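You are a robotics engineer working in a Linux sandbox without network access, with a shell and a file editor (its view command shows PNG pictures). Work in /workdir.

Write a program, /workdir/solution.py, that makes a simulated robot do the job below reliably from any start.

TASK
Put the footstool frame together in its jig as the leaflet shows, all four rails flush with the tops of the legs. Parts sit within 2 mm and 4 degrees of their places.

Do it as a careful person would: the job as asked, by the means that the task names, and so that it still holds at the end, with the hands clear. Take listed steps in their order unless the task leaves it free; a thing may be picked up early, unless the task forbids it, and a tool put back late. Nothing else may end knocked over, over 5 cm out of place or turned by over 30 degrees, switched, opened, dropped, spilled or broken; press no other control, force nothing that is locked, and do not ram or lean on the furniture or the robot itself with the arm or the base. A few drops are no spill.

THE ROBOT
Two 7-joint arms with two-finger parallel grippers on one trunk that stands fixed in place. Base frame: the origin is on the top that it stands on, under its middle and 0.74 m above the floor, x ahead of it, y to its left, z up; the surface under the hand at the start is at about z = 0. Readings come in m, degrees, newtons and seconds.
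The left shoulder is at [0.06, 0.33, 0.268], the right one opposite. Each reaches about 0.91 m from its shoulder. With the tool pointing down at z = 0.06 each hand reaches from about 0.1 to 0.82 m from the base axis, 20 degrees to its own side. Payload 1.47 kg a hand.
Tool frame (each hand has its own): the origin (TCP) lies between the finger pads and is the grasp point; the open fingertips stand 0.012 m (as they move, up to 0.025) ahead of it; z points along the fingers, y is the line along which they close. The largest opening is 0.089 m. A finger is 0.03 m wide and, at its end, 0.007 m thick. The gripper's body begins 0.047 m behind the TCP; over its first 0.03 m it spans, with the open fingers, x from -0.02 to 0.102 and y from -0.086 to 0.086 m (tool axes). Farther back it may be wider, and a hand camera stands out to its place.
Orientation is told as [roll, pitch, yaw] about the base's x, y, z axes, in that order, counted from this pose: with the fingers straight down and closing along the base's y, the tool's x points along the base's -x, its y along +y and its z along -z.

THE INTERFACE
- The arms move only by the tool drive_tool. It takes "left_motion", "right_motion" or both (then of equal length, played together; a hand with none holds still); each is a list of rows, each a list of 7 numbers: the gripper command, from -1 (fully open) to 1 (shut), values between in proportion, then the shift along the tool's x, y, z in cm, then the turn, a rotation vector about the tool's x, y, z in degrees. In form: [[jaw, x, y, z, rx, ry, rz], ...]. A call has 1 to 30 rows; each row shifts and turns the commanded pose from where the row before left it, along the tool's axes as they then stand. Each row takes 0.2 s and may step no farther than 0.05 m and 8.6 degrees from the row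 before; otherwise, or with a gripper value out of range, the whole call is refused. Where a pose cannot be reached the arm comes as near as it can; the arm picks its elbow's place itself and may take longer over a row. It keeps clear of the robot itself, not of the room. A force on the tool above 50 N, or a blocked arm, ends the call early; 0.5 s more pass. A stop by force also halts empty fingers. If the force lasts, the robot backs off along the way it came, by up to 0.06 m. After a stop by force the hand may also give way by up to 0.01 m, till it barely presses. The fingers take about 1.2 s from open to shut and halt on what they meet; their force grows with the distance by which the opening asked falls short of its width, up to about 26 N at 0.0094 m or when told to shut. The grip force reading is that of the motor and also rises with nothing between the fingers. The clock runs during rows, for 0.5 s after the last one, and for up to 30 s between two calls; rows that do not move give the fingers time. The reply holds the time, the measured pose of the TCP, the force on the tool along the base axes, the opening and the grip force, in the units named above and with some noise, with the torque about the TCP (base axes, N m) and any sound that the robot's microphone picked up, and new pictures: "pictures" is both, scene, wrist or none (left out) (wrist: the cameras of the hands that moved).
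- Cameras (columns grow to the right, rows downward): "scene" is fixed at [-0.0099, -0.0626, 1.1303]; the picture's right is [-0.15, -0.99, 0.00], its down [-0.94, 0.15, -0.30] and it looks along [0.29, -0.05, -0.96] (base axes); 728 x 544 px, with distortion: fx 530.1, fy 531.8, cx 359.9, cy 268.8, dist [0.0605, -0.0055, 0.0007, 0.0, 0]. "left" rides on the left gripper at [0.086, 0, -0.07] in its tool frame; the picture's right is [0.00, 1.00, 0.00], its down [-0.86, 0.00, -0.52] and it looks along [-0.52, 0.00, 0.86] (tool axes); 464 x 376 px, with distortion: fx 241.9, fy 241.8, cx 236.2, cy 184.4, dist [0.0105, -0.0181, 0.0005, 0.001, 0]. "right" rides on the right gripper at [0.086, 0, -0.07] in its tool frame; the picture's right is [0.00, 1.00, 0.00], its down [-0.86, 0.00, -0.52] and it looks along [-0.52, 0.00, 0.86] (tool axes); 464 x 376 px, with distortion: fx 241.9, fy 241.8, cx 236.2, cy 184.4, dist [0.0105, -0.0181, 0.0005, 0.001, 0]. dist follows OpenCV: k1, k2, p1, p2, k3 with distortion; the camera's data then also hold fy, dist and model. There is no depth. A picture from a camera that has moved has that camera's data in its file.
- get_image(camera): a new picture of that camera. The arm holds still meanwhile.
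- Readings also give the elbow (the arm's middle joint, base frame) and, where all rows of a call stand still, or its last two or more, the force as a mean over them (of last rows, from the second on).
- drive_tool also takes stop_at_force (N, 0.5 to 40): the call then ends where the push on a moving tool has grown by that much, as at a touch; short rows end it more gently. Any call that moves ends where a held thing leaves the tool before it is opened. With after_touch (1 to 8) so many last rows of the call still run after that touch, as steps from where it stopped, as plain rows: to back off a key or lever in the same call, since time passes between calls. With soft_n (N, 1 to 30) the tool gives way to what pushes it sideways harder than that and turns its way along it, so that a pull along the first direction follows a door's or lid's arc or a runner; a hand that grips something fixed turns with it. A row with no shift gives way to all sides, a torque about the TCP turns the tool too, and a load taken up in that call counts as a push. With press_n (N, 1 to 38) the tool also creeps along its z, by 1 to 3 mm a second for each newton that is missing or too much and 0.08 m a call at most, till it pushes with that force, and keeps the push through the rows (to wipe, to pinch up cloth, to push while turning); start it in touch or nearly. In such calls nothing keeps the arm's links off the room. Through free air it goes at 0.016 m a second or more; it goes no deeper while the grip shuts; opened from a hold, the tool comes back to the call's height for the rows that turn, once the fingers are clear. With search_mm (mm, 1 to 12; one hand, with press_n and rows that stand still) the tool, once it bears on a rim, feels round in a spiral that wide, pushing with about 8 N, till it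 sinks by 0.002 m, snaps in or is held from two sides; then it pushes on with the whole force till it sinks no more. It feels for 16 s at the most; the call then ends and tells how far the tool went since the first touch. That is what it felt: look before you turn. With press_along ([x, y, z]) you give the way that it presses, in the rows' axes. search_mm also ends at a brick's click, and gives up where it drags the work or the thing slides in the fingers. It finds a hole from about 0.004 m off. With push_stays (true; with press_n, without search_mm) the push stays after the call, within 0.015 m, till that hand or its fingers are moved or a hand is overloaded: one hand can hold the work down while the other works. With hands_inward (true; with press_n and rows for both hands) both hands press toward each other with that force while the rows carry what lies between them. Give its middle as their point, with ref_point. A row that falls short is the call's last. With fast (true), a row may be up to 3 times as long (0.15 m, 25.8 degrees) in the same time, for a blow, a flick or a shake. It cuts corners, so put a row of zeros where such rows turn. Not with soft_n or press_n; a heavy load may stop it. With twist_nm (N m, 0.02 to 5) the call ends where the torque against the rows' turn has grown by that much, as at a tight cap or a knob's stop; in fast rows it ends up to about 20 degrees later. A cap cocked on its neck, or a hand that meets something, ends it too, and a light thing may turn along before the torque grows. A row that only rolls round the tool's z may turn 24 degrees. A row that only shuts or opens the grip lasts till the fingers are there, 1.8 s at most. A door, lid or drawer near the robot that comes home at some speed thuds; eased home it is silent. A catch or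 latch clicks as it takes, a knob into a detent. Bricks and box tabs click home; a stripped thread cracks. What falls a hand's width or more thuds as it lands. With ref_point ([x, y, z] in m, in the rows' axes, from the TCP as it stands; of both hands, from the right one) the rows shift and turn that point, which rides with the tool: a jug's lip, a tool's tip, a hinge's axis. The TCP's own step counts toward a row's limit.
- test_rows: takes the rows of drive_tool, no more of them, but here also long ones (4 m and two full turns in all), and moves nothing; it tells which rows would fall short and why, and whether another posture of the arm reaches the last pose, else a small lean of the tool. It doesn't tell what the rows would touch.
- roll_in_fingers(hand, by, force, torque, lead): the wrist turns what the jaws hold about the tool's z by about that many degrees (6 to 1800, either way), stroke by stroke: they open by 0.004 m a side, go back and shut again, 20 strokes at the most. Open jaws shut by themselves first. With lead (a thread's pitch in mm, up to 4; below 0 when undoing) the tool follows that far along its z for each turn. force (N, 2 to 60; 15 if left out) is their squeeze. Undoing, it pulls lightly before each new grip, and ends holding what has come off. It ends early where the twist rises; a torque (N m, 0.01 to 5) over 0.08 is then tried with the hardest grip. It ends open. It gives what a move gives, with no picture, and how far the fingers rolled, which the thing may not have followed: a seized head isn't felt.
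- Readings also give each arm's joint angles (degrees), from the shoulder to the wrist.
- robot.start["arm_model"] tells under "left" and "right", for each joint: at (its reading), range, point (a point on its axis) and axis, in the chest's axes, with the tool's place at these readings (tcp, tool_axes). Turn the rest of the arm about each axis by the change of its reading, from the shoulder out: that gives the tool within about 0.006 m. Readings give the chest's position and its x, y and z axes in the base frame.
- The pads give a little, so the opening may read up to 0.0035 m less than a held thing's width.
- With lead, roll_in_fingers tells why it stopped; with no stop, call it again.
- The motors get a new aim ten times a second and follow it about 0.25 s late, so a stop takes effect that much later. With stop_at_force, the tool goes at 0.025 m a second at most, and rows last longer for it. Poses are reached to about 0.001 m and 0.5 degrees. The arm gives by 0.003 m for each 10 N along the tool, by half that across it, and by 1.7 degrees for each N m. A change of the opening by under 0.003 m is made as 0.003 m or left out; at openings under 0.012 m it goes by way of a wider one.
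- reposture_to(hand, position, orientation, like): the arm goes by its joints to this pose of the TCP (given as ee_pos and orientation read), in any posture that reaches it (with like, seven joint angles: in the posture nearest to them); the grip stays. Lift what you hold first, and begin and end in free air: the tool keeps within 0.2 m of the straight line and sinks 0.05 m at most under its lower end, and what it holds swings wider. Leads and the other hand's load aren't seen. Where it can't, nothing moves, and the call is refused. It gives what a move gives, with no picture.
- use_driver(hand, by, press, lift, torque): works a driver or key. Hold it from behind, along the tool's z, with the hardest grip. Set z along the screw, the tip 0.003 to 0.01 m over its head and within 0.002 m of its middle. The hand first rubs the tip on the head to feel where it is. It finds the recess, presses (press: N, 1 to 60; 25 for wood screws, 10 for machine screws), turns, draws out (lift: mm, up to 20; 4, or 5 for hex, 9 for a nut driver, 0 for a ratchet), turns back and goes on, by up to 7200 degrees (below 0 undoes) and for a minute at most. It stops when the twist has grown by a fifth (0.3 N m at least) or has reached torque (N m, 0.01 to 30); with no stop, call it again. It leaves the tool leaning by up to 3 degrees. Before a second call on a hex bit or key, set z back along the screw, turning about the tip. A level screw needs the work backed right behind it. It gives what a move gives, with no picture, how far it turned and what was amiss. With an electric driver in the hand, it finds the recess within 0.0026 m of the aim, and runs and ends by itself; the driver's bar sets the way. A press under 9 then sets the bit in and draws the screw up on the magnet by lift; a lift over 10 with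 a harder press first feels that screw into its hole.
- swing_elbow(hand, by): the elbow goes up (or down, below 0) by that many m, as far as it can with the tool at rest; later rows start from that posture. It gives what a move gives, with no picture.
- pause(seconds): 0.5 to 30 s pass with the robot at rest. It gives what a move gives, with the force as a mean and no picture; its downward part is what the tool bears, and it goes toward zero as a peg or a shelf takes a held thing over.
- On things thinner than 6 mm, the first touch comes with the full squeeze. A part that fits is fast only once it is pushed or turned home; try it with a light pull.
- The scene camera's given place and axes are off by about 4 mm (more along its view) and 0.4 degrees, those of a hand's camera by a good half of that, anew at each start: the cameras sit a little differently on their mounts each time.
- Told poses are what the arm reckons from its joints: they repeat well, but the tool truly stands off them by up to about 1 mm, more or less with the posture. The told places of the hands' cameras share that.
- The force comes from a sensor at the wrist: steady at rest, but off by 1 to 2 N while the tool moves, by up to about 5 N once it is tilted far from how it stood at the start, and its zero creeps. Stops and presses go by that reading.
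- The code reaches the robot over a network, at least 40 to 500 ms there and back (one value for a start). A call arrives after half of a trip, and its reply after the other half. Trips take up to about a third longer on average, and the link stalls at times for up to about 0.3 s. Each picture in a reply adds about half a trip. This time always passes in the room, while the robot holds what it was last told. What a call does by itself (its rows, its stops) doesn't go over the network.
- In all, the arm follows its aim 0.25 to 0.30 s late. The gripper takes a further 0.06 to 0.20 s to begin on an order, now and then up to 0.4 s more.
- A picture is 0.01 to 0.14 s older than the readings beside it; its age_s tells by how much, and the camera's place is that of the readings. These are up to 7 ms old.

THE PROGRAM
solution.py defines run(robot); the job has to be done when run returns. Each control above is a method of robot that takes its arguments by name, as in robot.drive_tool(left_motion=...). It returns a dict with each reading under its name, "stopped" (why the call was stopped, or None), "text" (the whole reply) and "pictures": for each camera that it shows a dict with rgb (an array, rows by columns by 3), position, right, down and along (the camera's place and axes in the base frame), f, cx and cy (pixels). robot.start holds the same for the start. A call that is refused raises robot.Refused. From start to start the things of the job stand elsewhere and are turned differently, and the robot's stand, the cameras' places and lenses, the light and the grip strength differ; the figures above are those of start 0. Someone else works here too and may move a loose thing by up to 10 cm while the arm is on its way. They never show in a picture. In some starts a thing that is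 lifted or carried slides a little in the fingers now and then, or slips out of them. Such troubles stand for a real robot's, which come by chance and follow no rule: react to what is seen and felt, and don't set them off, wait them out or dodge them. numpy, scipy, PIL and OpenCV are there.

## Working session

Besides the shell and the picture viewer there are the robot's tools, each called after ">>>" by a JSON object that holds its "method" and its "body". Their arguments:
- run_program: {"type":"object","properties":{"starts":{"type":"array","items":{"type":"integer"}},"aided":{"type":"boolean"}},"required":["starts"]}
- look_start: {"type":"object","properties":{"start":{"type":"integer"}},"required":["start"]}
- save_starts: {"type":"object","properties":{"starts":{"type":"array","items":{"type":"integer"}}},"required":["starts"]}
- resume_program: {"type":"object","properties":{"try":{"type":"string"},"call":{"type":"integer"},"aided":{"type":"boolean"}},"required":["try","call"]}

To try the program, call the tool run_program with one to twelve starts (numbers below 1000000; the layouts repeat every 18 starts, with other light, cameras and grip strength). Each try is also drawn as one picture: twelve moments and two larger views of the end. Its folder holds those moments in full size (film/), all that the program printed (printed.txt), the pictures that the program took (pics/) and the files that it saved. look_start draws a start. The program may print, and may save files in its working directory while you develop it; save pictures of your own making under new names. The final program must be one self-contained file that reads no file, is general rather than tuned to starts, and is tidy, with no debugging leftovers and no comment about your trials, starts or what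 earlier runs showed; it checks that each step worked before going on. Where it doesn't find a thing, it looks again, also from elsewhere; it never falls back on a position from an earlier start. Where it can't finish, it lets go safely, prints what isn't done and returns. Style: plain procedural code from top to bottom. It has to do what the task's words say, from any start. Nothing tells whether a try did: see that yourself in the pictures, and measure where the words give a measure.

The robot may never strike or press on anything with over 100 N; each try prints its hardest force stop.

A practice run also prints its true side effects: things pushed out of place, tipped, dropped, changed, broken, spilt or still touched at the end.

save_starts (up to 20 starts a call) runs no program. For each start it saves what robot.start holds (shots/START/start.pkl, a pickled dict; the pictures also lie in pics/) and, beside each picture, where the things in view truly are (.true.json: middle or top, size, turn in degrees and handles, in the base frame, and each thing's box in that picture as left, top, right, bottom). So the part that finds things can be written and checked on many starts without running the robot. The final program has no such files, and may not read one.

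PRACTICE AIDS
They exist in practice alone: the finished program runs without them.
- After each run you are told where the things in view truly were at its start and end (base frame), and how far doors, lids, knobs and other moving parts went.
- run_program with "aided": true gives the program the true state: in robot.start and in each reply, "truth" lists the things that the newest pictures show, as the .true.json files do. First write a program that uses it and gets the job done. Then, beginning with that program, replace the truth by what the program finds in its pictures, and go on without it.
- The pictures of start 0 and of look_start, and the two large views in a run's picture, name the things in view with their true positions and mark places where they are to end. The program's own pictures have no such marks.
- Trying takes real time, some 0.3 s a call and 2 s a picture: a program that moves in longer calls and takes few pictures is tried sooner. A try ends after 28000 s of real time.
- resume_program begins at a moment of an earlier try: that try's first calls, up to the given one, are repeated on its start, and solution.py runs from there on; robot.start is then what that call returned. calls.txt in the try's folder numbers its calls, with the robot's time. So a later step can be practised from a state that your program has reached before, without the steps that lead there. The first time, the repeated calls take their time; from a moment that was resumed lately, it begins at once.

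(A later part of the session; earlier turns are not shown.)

```bash
cd /workdir && ls && wc -l src/* && cat src/0_dev.py && cat src/1_base.py && cat src/2_arm.py
```

```text
build.sh
d1.py
d2.py
d3.py
d4.py
data.py
ed.py
f1.py
g1.py
g2.py
g3.py
g4.py
g5.py
g6.py
g7.py
kin.py
kin0.py
lib.py
lib0.py
mkres.py
mont.py
p1.py
p2.py
pics
runs
s1.py
s2.py
s3.py
s4.py
scenes.py
shots
solution.py
src
start0
study.py
t1.py
tmp
v1.py
v2.py
v3.py
v4.py
v5.py
v6.py
   16 src/0_dev.py
  191 src/1_base.py
  421 src/2_arm.py
  463 src/3_vision.py
  252 src/4_plan.py
  510 src/5_task.py
   18 src/t_survey.py
 1871 total
import time as _time, pickle as _pickle
_T0=_time.time(); _LOG=[]; _JOB={}
def note(*a):
    t=_JOB['job']['reading']['t'] if 'job' in _JOB else 0
    print('[%.0f|%.0f]'%(t,_time.time()-_T0),*a,flush=True)
def show(p):
    import numpy as np
    from scipy.spatial.transform import Rotation
    return '(%.1f %.1f %.1f | %.2f %.2f %.2f)'%(*(p[:3,3]*1000),*Rotation.from_matrix(p[:3,:3]).as_euler('xyz',degrees=True))
def keep(tag,view,job):
    import copy
    _LOG.append({'tag':tag,'hand':view['hand'],'picture':view['lens'],'reading':job['reading'],'opening':job['reading'][view['hand']+'_gripper_width'],
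      'job':copy.deepcopy({k:v for k,v in job.items() if k not in('robot','reading')})})
def dump():
    _pickle.dump(_LOG,open('log.pkl','wb'))
_CAP=2400
"""Assemble the footstool frame: legs into the jig, then the long rails, then the short rails.

Lengths are in metres, poses are 4x4 matrices in the base frame. Everything is found with the
hand cameras by fitting the edges of box models to the pictures.
"""
import itertools

import cv2
import numpy as np
from scipy import fft, ndimage
from scipy.spatial.transform import Rotation

HANDS = ("left", "right")
X, Y, Z = np.eye(3)

LEG_WIDTH, LEG_HEIGHT, SLOT = 0.040, 0.150, 0.0131
RAIL_THICK, RAIL_HEIGHT = 0.012, 0.036
RAIL_LENGTH = {"long": 0.274, "short": 0.214}
NOTCH_AT = {"long": 0.105, "short": 0.075}
JIG_TOP, POCKET_FLOOR, POCKET = 0.026, 0.012, 0.0412
FRAME_TOP = POCKET_FLOOR + LEG_HEIGHT
COUNT = {"leg": 4, "long": 2, "short": 2}
TABLE = np.array([[-0.06, -0.8], [0.78, 0.8]])
NAMES = {"leg": "legs", "long": "long rails", "short": "short rails"}


# ---------------------------------------------------------------- poses and shapes

def shift(x=0.0, y=0.0, z=0.0):
    pose = np.eye(4)
    pose[:3, 3] = x, y, z
    return pose


def turn(axis, degrees):
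    pose = np.eye(4)
    pose[:3, :3] = Rotation.from_rotvec(np.asarray(axis) * degrees, degrees=True).as_matrix()
    return pose


def twist(values):
    """A small shift in metres and turn in degrees as a pose."""
    pose = shift(*values[:3])
    pose[:3, :3] = Rotation.from_rotvec(values[3:6], degrees=True).as_matrix()
    return pose


def inv(pose):
    return np.linalg.inv(pose)


def moved(pose, points):
    """The points in the parent frame of a pose, or of each pose of a stack."""
    return points @ np.swapaxes(pose[..., :3, :3], -1, -2) + pose[..., None, :3, 3]


def raised(pose, by):
    return shift(z=by) @ pose


def heading(pose):
    return np.degrees(np.arctan2(pose[1, 0], pose[0, 0]))


def rotation_between(a, b):
    """Rotation vector in degrees from pose a to pose b, in the axes of a."""
    return Rotation.from_matrix(a[:3, :3].T @ b[:3, :3]).as_rotvec(degrees=True)


def apart(a, b):
    """Distance and angle in degrees between two poses."""
    return np.linalg.norm(a[:3, 3] - b[:3, 3]), np.linalg.norm(rotation_between(a, b))


def close(a, b, distance, degrees):
    return bool(np.all(np.less(apart(a, b), (distance, degrees))))


def squared(pose):
    """The pose turned about its origin by the least that brings one of its axes upright."""
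    up = pose[:3, np.abs(pose[2, :3]).argmax()]
    level = pose.copy()
    level[:3, :3] = Rotation.align_vectors(Z[None], np.sign(up[2]) * up[None])[0].as_matrix() @ pose[:3, :3]
    return level


def between(a, b, step, degrees):
    """Evenly spaced poses after a, up to and including b."""
    distance, angle = apart(a, b)
    count = max(1, int(np.ceil(max(distance / step, angle / degrees) - 1e-6)))
    share = np.arange(1, count + 1)[:, None] / count
    poses = np.tile(np.eye(4), (count, 1, 1))
    poses[:, :3, :3] = a[:3, :3] @ Rotation.from_rotvec(share * rotation_between(a, b), degrees=True).as_matrix()
    poses[:, :3, 3] = a[:3, 3] + share * (b[:3, 3] - a[:3, 3])
    return poses


DOWN = turn(Y, 180)


def box(xs, ys, zs):
    return np.sort(np.array([xs, ys, zs], float).T, axis=0)


def inside(boxes, points):
    points = points[..., None, :]
    return ((points > boxes[:, 0]) & (points < boxes[:, 1])).all(-1).any(-1)


def skin(boxes, spacing):
    """Points on the surface of a union of boxes."""
    points = []
    for low, high in boxes:
        axes = [np.linspace(a, b, int(np.ceil((b - a) / spacing)) + 1) for a, b in zip(low, high)]
        points.append(np.stack(np.meshgrid(*axes), -1).reshape(-1, 3))
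    points = np.vstack(points)
    return points[~inside(boxes + [[[1e-5], [-1e-5]]], points)]


def make_shape(boxes, spacing):
    """A union of boxes with sample points along its edges."""
    boxes = np.array(boxes)
    cuts = [np.unique(boxes[:, :, k].round(6)) for k in range(3)]
    points, tangents, outwards, edges = [], [], [], []
    for k in range(3):
        u, v = (k + 1) % 3, (k + 2) % 3
        corners = np.array([a * np.eye(3)[u] + b * np.eye(3)[v] for a in (-1, 1) for b in (-1, 1)])
        for (start, end), a, b in itertools.product(zip(cuts[k], cuts[k][1:]), cuts[u], cuts[v]):
            middle = np.zeros(3)
            middle[[k, u, v]] = (start + end) / 2, a, b
            filled = inside(boxes, middle + 1e-4 * corners)
            if filled.sum() in (1, 3):
                count = max(4, int((end - start) / spacing))
                for along in np.linspace(start + 0.002, end - 0.002, count):
                    middle[k] = along
                    points.append(middle.copy())
                    tangents.append(np.eye(3)[k])
                    outwards.append(-corners[filled].sum(0))
                    edges.append((k, a, b))
    bounds = np.array([boxes[:, 0].min(0), boxes[:, 1].max(0)])
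    return {"boxes": boxes, "bounds": bounds, "points": np.array(points), "tangents": np.array(tangents),
            "outwards": np.array(outwards), "edge": np.unique(edges, axis=0, return_inverse=True)[1].ravel()}


def leg_shape():
    side, top = LEG_WIDTH / 2, LEG_HEIGHT / 2
    prongs = [box((a * SLOT / 2, a * side), (b * SLOT / 2, b * side), (-top, top)) for a in (-1, 1) for b in (-1, 1)]
    return make_shape([box((-side, side), (-side, side), (-top, top - RAIL_HEIGHT))] + prongs, 0.005)


def rail_shape(kind):
    """A rail as it sits in the frame: long ones with the notches up, short ones with them down."""
    end, notch, top = RAIL_LENGTH[kind] / 2, NOTCH_AT[kind], RAIL_HEIGHT / 2
    thick = (-RAIL_THICK / 2, RAIL_THICK / 2)
    spine = box((-end, end), thick, (0, -top if kind == "long" else top))
    spans = [(-end, -notch - SLOT / 2), (SLOT / 2 - notch, notch - SLOT / 2), (notch + SLOT / 2, end)]
    return make_shape([spine] + [box(span, thick, (-top, top)) for span in spans], 0.005)


def jig_shape():
    def strips(end, pocket):
        return [(-end, -pocket - POCKET / 2), (POCKET / 2 - pocket, pocket - POCKET / 2), (pocket + POCKET / 2, end)]
    xs, ys = (-0.12, 0.12), (-0.15, 0.15)
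    boxes = [box(xs, ys, (0, POCKET_FLOOR))]
    boxes += [box(strip, ys, (0, JIG_TOP)) for strip in strips(0.12, NOTCH_AT["short"])]
    boxes += [box(xs, strip, (0, JIG_TOP)) for strip in strips(0.15, NOTCH_AT["long"])]
    return make_shape(boxes, 0.005)


SHAPES = {"leg": leg_shape(), "long": rail_shape("long"), "short": rail_shape("short"), "jig": jig_shape(),
          "leaflet": make_shape([box((0, 0.003), (-0.21, 0.21), (0, 0.305))], 0.01)}
LEAFLET_LEAN = 30
LEAFLET_FOOT = box((0, 0.19), (-0.21, 0.21), (-0.005, 0.0))


def fingertip(opening):
    """How far the fingertips stand ahead of the TCP."""
    return np.sqrt(0.055 ** 2 - (opening / 2 - 0.0095) ** 2) - 0.030


def finger_boxes(opening):
    tip, pad = fingertip(opening), opening / 2
    sections = [(0.015, 0.0, 0.007, 0.0, 0.009), (0.015, 0.0, 0.013, 0.009, 0.045),
                (0.019, -0.001, 0.022, 0.045, 0.058), (0.019, -0.006, 0.046, 0.058, 0.095)]
    return np.array([box((-half, half), (side * (pad + near), side * (pad + far)), (tip - low, tip - high))
                     for side in (-1, 1) for half, near, far, low, high in sections])


PALM = np.array([box((-0.030, 0.030), (-0.052, 0.052), (-0.080, -0.047)),
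                 box((-0.055, 0.045), (-0.055, 0.055), (-0.150, -0.080)),
                 box((0.040, 0.104), (-0.015, 0.015), (-0.125, -0.052))])


# ---------------------------------------------------------------- kinematics

def arm_model(start, hand):
    """Joint axes and tool pose of an arm with all joints at zero."""
    model, chest = start["arm_model"][hand], shift(*start["chest position"])
    back, points, axes = np.eye(4), [], []
    for angle, point, axis in zip(model["at"], np.array(model["point"]), np.array(model["axis"])):
        axis = axis / np.linalg.norm(axis)
        points.append(moved(chest @ back, point[None])[0])
        axes.append(back[:3, :3] @ axis)
        back = back @ shift(*point) @ turn(axis, -angle) @ shift(*-point)
    tool = shift(*model["tcp"])
    tool[:3, :3] = Rotation.from_matrix(np.transpose(model["tool_axes"])).as_matrix()
    return {"points": np.array(points), "axes": np.array(axes), "tool": chest @ back @ tool,
            "limits": np.radians(model["range"]) + np.radians([2, -2])}


def forward(arm, joints):
    """Tool poses, joint points and joint axes for a stack of joint vectors."""
    link = np.tile(np.eye(4), (len(joints), 1, 1))
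    points, axes = [], []
    for angle, point, axis in zip(joints.T[:, :, None, None], arm["points"], arm["axes"]):
        points.append(link[:, :3, :3] @ point + link[:, :3, 3])
        axes.append(link[:, :3, :3] @ axis)
        cross = np.cross(np.eye(3), axis)
        step = np.zeros_like(link)
        step[:, :3, :3] = np.eye(3) + np.sin(angle) * cross + (1 - np.cos(angle)) * (cross @ cross)
        step[:, :3, 3] = point - step[:, :3, :3] @ point
        step[:, 3, 3] = 1
        link = link @ step
    return link @ arm["tool"], np.stack(points, 1), np.stack(axes, 1)


def postures(arm, poses, seeds=None):
    """Elbow-up joint angles for a stack of tool poses, and which of the poses they reach."""
    poses = np.array(poses)
    if seeds is None:
        wrist = poses[:, :3, 3] - 0.2 * poses[:, :3, 2] - arm["points"][0]
        seeds = np.tile([0.0, -0.2, 0.0, 2.1, 0.0, 1.2, 0.0], (len(poses), 1))
        seeds[:, 0] = np.arctan2(wrist[:, 1], wrist[:, 0]) * np.sign(arm["axes"][0, 2])
        tool, _, axes = forward(arm, seeds)
        off = Rotation.from_matrix(poses[:, :3, :3] @ np.swapaxes(tool[:, :3, :3], 1, 2)).as_rotvec()
        seeds[:, 6] = (off * axes[:, 6]).sum(1)
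    joints = np.array(seeds, float)
    ease = np.array([1, 1, 0.05, 1, 1, 1, 1])
    for _ in range(40):
        tool, points, axes = forward(arm, joints)
        off = Rotation.from_matrix(poses[:, :3, :3] @ np.swapaxes(tool[:, :3, :3], 1, 2)).as_rotvec()
        error = np.hstack([poses[:, :3, 3] - tool[:, :3, 3], 0.3 * off])
        reached = np.abs(error).max(1) < 3e-4
        if reached.all():
            break
        slopes = np.concatenate([np.cross(axes, tool[:, None, :3, 3] - points), 0.3 * axes], 2) * ease[:, None]
        step = ease * (slopes @ np.linalg.solve(np.swapaxes(slopes, 1, 2) @ slopes + 1e-4 * np.eye(6),
                                                error[..., None]))[..., 0]
        step /= np.maximum(1, np.abs(step).max(1, keepdims=True) / 0.3)
        joints = np.clip(joints + step, *arm["limits"].T)
    return joints, reached


def arm_balls(arm, joints):
    """Centres of the balls that cover an arm from its foot to its hand, for a stack of joint vectors."""
    tool, points, axes = forward(arm, joints)
    shoulder, upper, elbow, wrist, flange = (points[:, k] for k in (0, 2, 3, 5, 6))
    tip, ahead, beside, camera = (tool[:, :3, k] for k in (3, 2, 1, 0))
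    sticks = [(shoulder * [1, 1, 0.1], shoulder, 6), (shoulder - 0.07 * axes[:, 1], shoulder + 0.07 * axes[:, 1], 4),
              (shoulder, upper, 6), (elbow - 0.06 * axes[:, 3], elbow + 0.06 * axes[:, 3], 3),
              (elbow, wrist - 0.1 * axes[:, 4] * np.sign(arm["axes"][4, 2]), 6),
              (wrist - 0.05 * axes[:, 5], wrist + 0.05 * axes[:, 5], 3), (flange - 0.09 * ahead, flange, 3),
              (tip - 0.09 * ahead - 0.03 * beside, tip - 0.09 * ahead + 0.03 * beside, 2),
              (tip - 0.09 * ahead + 0.06 * camera, tip - 0.025 * ahead, 2)]
    return np.concatenate([np.linspace(a, b, count, axis=1) for a, b, count in sticks], 1)


BALL = 0.052
CLEARANCE, RELIEF_CELL = 0.03, 0.005
SHARES = np.linspace(0, 1, 41)
BASE_BALLS, HAND_BALLS = 10, -4


# ---------------------------------------------------------------- clearance

def distance_to_box(points, bounds):
    over = np.maximum(bounds[0] - points, points - bounds[1])
    return np.linalg.norm(np.maximum(over, 0), axis=-1) + np.minimum(over.max(-1), 0)


STAND = [(np.eye(4), box((-0.12, 0.09), (-0.04, 0.04), (0.06, 0.12))),
         (np.eye(4), box((-0.05, 0.05), (-0.05, 0.05), (0.0, 0.07))),
         (shift(z=0.1) @ turn(Y, -10), box((-0.08, 0.025), (-0.04, 0.04), (0.0, 0.9)))]


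def things(job, skip=()):
    """Pose and bounds of everything on the table except the parts to skip; what is not found yet gets ample room."""
    if job["jig"] is None:
        return [(np.eye(4), box((0.2, 0.8), (-0.8, 0.8), (0.0, 0.22)))]
    found = [(job["jig"], SHAPES["jig"]["bounds"])]
    if job["leaflet"] is None:
        found.append((job["jig"], box((0.22, 0.5), (-0.4, 0.4), (0.0, 0.27))))
    else:
        found.append((job["leaflet"], SHAPES["leaflet"]["bounds"]))
        found.append((job["leaflet"] @ turn(Y, -LEAFLET_LEAN), LEAFLET_FOOT))
    return found + [(part["pose"], SHAPES[part["kind"]]["bounds"]) for part in job["parts"]
                    if part["state"] != "held" and not any(part is other for other in skip)]


def obstacles(job, skip=()):
    feet = [(shift(*arm["points"][0, :2]), box((-0.1, 0.06), (-0.06, 0.06), (0, 0.012))) for arm in job["arms"].values()]
    return STAND + feet + things(job, skip)


def hand_points(opening):
    fingers = finger_boxes(opening)
    return np.vstack([skin(fingers[[0, 1, 4, 5]], 0.008), skin(fingers[[2, 3, 6, 7]], 0.014), skin(PALM, 0.025)])


def load_points(kind, grip):
    return moved(grip, skin(SHAPES[kind]["bounds"][None], 0.012))


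def room_for_points(job, hand, poses, points, skip=()):
    """For each tool pose, the least distance from points riding on the tool to the things around."""
    other = other_hand(hand)
    arm, joints = job["arms"][other], joints_of(job, other)[None]
    bodies = [(shift(*ball), np.zeros((2, 3)), BALL) for ball in arm_balls(arm, joints)[0, :HAND_BALLS]]
    bodies += [(forward(arm, joints)[0][0], bounds, 0.003) for bounds in (*PALM, *finger_boxes(opening_of(job, other)))]
    bodies += [(pose, bounds, 0.0) for pose, bounds in obstacles(job, skip)]
    cloud = moved(np.array(poses), points)
    room = cloud[..., 2].min(1) + 0.004
    centre, radius = cloud.mean(1), np.linalg.norm(points - points.mean(0), axis=1).max()
    for pose, bounds, margin in bodies:
        near = distance_to_box(moved(inv(pose), centre), bounds) < radius + margin + 0.04
        if near.any():
            room[near] = np.minimum(room[near], distance_to_box(moved(inv(pose), cloud[near]), bounds).min(1) - margin)
    return room


def room_for_arm(job, hand, joints, points):
    """For each joint vector, the least room around the links, and between the tool's points and the arm's base."""
    arm, other = job["arms"][hand], other_hand(hand)
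    balls = arm_balls(arm, joints)
    links = balls[:, BASE_BALLS:HAND_BALLS]
    room = links[..., 2].min(1) - BALL
    for pose, bounds in obstacles(job):
        room = np.minimum(room, distance_to_box(moved(inv(pose), links), bounds).min(1) - BALL)
    others = arm_balls(job["arms"][other], joints_of(job, other)[None])[0]
    room = np.minimum(room, np.linalg.norm(links[:, :, None] - others, axis=3).min((1, 2)) - 2 * BALL - 0.01)
    cloud = moved(forward(arm, joints)[0], points[::3])
    own = np.linalg.norm(cloud[:, :, None] - balls[:, None, :BASE_BALLS], axis=3).min((1, 2)) - BALL
    return np.minimum(room, own)


def riders(job, hand):
    """Points of the hand as it is now, and of what it holds."""
    points = hand_points(max(opening_of(job, hand), 0.01))
    load = job["load"][hand]
    return points if load is None else np.vstack([points, load_points(load["kind"], load["grip"])])


def polyline(poses, step=0.015, degrees=6):
    return np.concatenate([[poses[0]]] + [between(a, b, step, degrees) for a, b in zip(poses, poses[1:])])


def relief(job, hand):
    """For each cell of the table, the height that a hand and its load have to keep over it: with a narrow berth
    round things, and with a wide one."""
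    heights = np.zeros(np.ceil((TABLE[1] - TABLE[0]) / RELIEF_CELL).astype(int), np.float32)
    for pose, bounds in things(job, [job["load"][hand]]):
        points = moved(pose, skin(bounds[None], 0.008))
        np.maximum.at(heights, cells_of(points, heights), points[:, 2])
    heights = [cv2.dilate(heights, cv2.getStructuringElement(cv2.MORPH_ELLIPSE, (size, size))) for size in (3, 9)]
    return np.maximum(heights, FRAME_TOP if job["load"][hand] is None else 0) + CLEARANCE


def cells_of(points, heights):
    cells = ((points[..., :2] - TABLE[0]) / RELIEF_CELL).astype(int).clip(0, np.subtract(heights.shape[-2:], 1))
    return cells[..., 0], cells[..., 1]


def least_level(heights, ways, points):
    """How high the TCP has to be along ways for the points on the tool to stay over the relief. Near the ends of
    a way the narrow berth will do."""
    cloud, places = moved(ways, points), ways[..., :2, 3]
    wide = np.minimum(*(np.linalg.norm(places - places[..., [k], :], axis=-1) for k in (0, -1))) > 0.04
    return ways[..., 2, 3] + (heights[(wide[..., None].astype(int), *cells_of(cloud, heights))] - cloud[..., 2]).max(-1)


def ways_across(job, hand, start, goal, points):
    """Lines of poses from over the start to over the goal, the best first. An empty hand goes over everything;
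    a load is carried low and level, round tall things rather than over them."""
    arm, load, heights = job["arms"][hand], job["load"][hand], relief(job, hand)
    ends = np.array([start, goal])
    ends[:, 2, 3] = np.maximum(ends[:, 2, 3], least_level(heights, ends, points))
    joints, reached = postures(arm, ends)
    if not reached.all():
        return []
    swing = forward(arm, np.linspace(joints[0], joints[1], len(SHARES)))[0]
    swing[[0, -1]] = ends
    straight = swing.copy()
    straight[:, :3, 3] = np.linspace(ends[0, :3, 3], ends[1, :3, 3], len(SHARES))
    ways = np.array([straight, swing])
    if load is None:
        ways[..., 2, 3] = np.maximum(straight[:, 2, 3], humped(least_level(heights, ways, points)))
        return ways
    ways = np.concatenate([ways, bent_ways(straight)])
    ways[..., 2, 3] = np.maximum(ends[:, 2, 3].min(), humped(least_level(heights, ways, points[::3])))
    ways[:, [0, -1]] = ends
    cloud = moved(ways, moved(load["grip"], skin(SHAPES[load["kind"]]["bounds"][None], 0.05)))
    lengths = np.linalg.norm(np.diff(cloud, axis=1), axis=3).max(2)
    gaps = [distance_to_box(moved(inv(pose), cloud), bounds) for pose, bounds in STAND]
    gaps += [np.linalg.norm(cloud[..., :2] - one["points"][0, :2], axis=3) - 0.075 for one in job["arms"].values()]
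    crowding = np.maximum(0, 0.02 - np.min(gaps, axis=(0, 3))).sum(1)
    order = np.argsort((lengths * (0.04 + cloud[:, 1:, :, 2].min(2))).sum(1) + crowding)
    return ways[list(dict.fromkeys([*order[:6], *order[6:60:15], 0, 1]))]


def bent_ways(way):
    """Variants of a way that bend aside and do their turn, about the vertical, early, late or throughout."""
    turns = Rotation.from_matrix(way[:, :3, :3])
    yaw = (turns[1:] * turns[:-1].inv()).as_rotvec()[:, 2].sum()
    whole = (turns[-1] * turns[0].inv()).as_quat()
    yaw += (2 * np.arctan2(whole[2], whole[3]) - yaw + np.pi) % (2 * np.pi) - np.pi
    tilt = (Rotation.from_rotvec(-yaw * Z) * turns[-1] * turns[0].inv()).as_rotvec()
    bends = np.column_stack([3 * SHARES * (1 - SHARES) ** 2, 3 * SHARES ** 2 * (1 - SHARES)])
    ways = np.array([way] * 400)
    ways[:, :, :2, 3] += bends @ np.random.default_rng(0).normal(0, 0.13, (len(ways), 2, 2))
    for k, (begin, end) in enumerate(((0, 1), (0, 0.5), (0.2, 0.7), (0.5, 1))):
        done = np.clip((SHARES[:, None] - begin) / (end - begin), 0, 1)
        ways[k::4, :, :3, :3] = (Rotation.from_rotvec(done * yaw * Z) * Rotation.from_rotvec(done * tilt) * turns[0]).as_matrix()
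    return ways


def humped(levels):
    """The lowest profiles over these levels that rise once and fall once."""
    levels = ndimage.maximum_filter1d(levels, 3)
    return np.minimum(np.maximum.accumulate(levels, -1), np.maximum.accumulate(levels[..., ::-1], -1)[..., ::-1])


def plan_route(job, hand, start, goal):
    """Waypoints to the goal: up as little as needed, across, and down. None if there is no clear way."""
    arm, points, skip = job["arms"][hand], riders(job, hand), [job["load"][hand]]
    end_room = room_for_points(job, hand, [start, goal], points, skip)
    ways = list(ways_across(job, hand, start, goal, points))
    if np.linalg.norm((start - goal)[:2, 3]) < 0.03 and apart(start, goal)[1] < 10:
        level = max(start[2, 3], goal[2, 3])
        ways.insert(0, np.array([raised(pose, level - pose[2, 3]) for pose in (start, goal)]))
    for more, way in itertools.product((0.0, 0.03, 0.07, 0.12, 0.19, 0.28), ways):
        across = list(raised(way, more))
        path = polyline([start] + across + [goal])
        from_ends = np.linalg.norm(path[:, None, :2, 3] - [start[:2, 3], goal[:2, 3]], axis=2)
        wanted = np.minimum(0.012, (np.minimum(end_room, 0.02) * 0.6 - 0.001 + 0.3 * from_ends).min(1))
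        if (room_for_points(job, hand, path, points, skip) < wanted).any():
            continue
        along, reached = postures(arm, path[::2])
        if reached.all() and np.abs(np.diff(along, axis=0)).max(initial=0) < 0.8 \
                and room_for_arm(job, hand, along, points).min() > 0.004:
            return thinned(across) + [goal]
    return None


def thinned(poses):
    """The poses of a line without those that lie on the straight way between their neighbours."""
    kept, first = [poses[0]], 0
    for last in range(2, len(poses)):
        line = between(poses[first], poses[last], 0.002, 1)
        if not all(close(line[np.abs(line - pose).sum((1, 2)).argmin()], pose, 0.003, 2) for pose in poses[first + 1:last]):
            first = last - 1
            kept.append(poses[first])
    return kept + [poses[-1]]


# ---------------------------------------------------------------- moving

def other_hand(hand):
    return HANDS[hand == "left"]


def tool_of(job, hand):
    pose = shift(*job["reading"][hand + "_ee_pos"])
    pose[:3, :3] = Rotation.from_euler("xyz", job["reading"][hand + "_orientation"], degrees=True).as_matrix()
    return pose @ DOWN


def joints_of(job, hand):
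    return np.radians(job["reading"][hand + "_joint angles"])


def opening_of(job, hand):
    return job["reading"][hand + "_gripper_width"]


def force_of(job, hand):
    return np.array(job["reading"][hand + "_wrist_force"])


def rows_along(path, jaw):
    return [[float(value) for value in (jaw, *100 * (inv(a) @ b)[:3, 3], *rotation_between(a, b))]
            for a, b in zip(path, path[1:])]


def take_reading(job, hand, reply, path):
    """Keep the reply to a move and work out where on its path the commanded pose is; returns whether it arrived."""
    job["reading"] = reply
    tool, aim = tool_of(job, hand), path[-1]
    arrived = not reply["stopped"] and close(tool, aim, 0.004, 1.5)
    if not arrived:
        note('not arrived', hand, np.round(apart(tool, aim), 4), reply["stopped"])  # dev
        line = polyline(path, 0.0005, 1)
        aim = line[np.linalg.norm(line[:, :3, 3] - tool[:3, 3], axis=1).argmin()]
    drift = np.append((inv(aim) @ tool)[:3, 3], rotation_between(aim, tool))
    job["aim"][hand] = aim @ twist(0.3 * drift) if arrived or close(tool, aim, 0.0012, 0.5) else tool
    return arrived


def drive(job, hand, waypoints, step=0.04, degrees=7.0, **options):
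    """Move the tool through the waypoints; returns whether it arrived."""
    poses = [job["aim"][hand]]
    for waypoint in waypoints:
        if waypoint is waypoints[-1] or not close(poses[-1], waypoint, 0.002, 0.5):
            poses += list(between(poses[-1], waypoint, step, degrees))
    for first in range(1, len(poses), 30):
        path = [job["aim"][hand]] + poses[first:first + 30]
        reply = job["robot"].drive_tool(**{hand + "_motion": rows_along(path, job["jaw"][hand])}, **options)
        if not take_reading(job, hand, reply, path):
            return False
    return True


def nudge(job, hand, change):
    """Make a small change of pose. The arm leaves out very small moves, so it is made on a short way up and down."""
    goal = change @ job["aim"][hand]
    return drive(job, hand, [raised(goal, 0.003), goal], step=0.001, degrees=1, stop_at_force=5)


def in_reach(job, hand, waypoints):
    """Ask the robot whether it can follow the waypoints from where it stands."""
    rows = rows_along(polyline([job["aim"][hand]] + list(waypoints), 0.5, 90), job["jaw"][hand])
    try:
        text = job["robot"].test_rows(**{hand + "_motion": rows[:30]})["text"]
        if "short" in text: note('out of reach', hand, text)  # dev
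        return "short" not in text
    except job["robot"].Refused:
        return False


def set_jaw(job, hand, opening):
    """Open the fingers to a width; an opening of zero grips."""
    job["jaw"][hand] = float(np.clip(1 - 2 * opening / 0.0888, -1, 1))
    job["reading"] = job["robot"].drive_tool(**{hand + "_motion": [[job["jaw"][hand], 0, 0, 0, 0, 0, 0]]})


def reposture(job, hand, goal):
    """Go by the joints to the elbow-up posture for a pose; both ends must be high in free air."""
    joints, reached = postures(job["arms"][hand], [goal])
    if not reached[0]:
        return False
    orientation = Rotation.from_matrix((goal @ DOWN)[:3, :3]).as_euler("xyz", degrees=True)
    try:
        reply = job["robot"].reposture_to(hand=hand, position=goal[:3, 3].tolist(), orientation=orientation.tolist(),
                                          like=np.degrees(joints[0]).tolist())
    except job["robot"].Refused:
        return False
    return take_reading(job, hand, reply, [goal])


def ease_elbow(job, hand):
    """Bring the elbow back up to the posture that the plans reckon with, the tool staying where it is."""
    if abs(np.degrees(joints_of(job, hand)[2])) > 15:
        before = np.degrees(joints_of(job, hand))  # dev
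        try:
            take_reading(job, hand, job["robot"].swing_elbow(hand=hand, by=0.1), [job["aim"][hand]])
        except job["robot"].Refused:
            pass
        note('elbow', before, np.degrees(joints_of(job, hand)), np.round(apart(tool_of(job, hand), job["aim"][hand]), 4))  # dev


def follow_route(job, hand, goal):
    route = plan_route(job, hand, job["aim"][hand], goal)
    step = 0.04 if job["load"][hand] is None else 0.025
    if route is None: note('no route', hand, show(job["aim"][hand]), show(goal))  # dev
    if route is None or not in_reach(job, hand, route[:-1]) or not drive(job, hand, route[:-1], step):
        return False
    ease_elbow(job, hand)
    return close(route[-2], goal, 1e-4, 0.01) or in_reach(job, hand, [goal]) and drive(job, hand, [goal], step)


def side_step(job, hand):
    """Move a load level, out from under whatever keeps it from rising; returns whether there was need and room."""
    start, points = job["aim"][hand], riders(job, hand)
    asides = [turn(Z, yaw)[:2, 0] * distance for distance in (0.0, 0.025, 0.05, 0.08) for yaw in range(0, 360, 30)]
    ways = [polyline([start, shift(*aside) @ start, shift(*aside, 0.12) @ start])[1:] for aside in asides]
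    rooms = np.array([room_for_points(job, hand, way, points, [job["load"][hand]]).min() for way in ways])
    best = (np.minimum(rooms, 0.015) - 0.05 * np.linalg.norm(asides, axis=1)).argmax()
    note('side step', asides[best], rooms[0], rooms[best])  # dev
    return rooms[best] > max(0.002, rooms[0]) and drive(job, hand, [shift(*asides[best]) @ start], step=0.005, stop_at_force=6)


def travel(job, hand, goal):
    """Go to a pose clear of everything known, if need be by way of a place high in front; returns whether it arrived."""
    if follow_route(job, hand, goal):
        return True
    if not job["reading"]["stopped"] and job["load"][hand] and side_step(job, hand) and follow_route(job, hand, goal):
        return True
    if job["reading"]["stopped"]:
        return False
    for swing, spin in itertools.product((20, -20), (0, 90, -90)):
        hub = pose_by_base(job, hand, swing, 0.36, 0.42, spin)
        note('hub', hand, swing, spin)  # dev
        if plan_route(job, hand, hub, goal) is not None and follow_route(job, hand, hub):
            return follow_route(job, hand, goal)
    return False


def pose_by_base(job, hand, swing, radius, height, spin=0.0, lean=0.0):
    """A tool pose told from the arm's own base; swing is toward the other arm, spin 0 has the camera outermost."""
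    base = job["arms"][hand]["points"][0]
    inward = -np.sign(base[1])
    return (shift(*base[:2]) @ turn(Z, inward * swing) @ shift(radius, 0, height) @ turn(Z, 180 + inward * spin)
            @ turn(Y, lean) @ DOWN)
```

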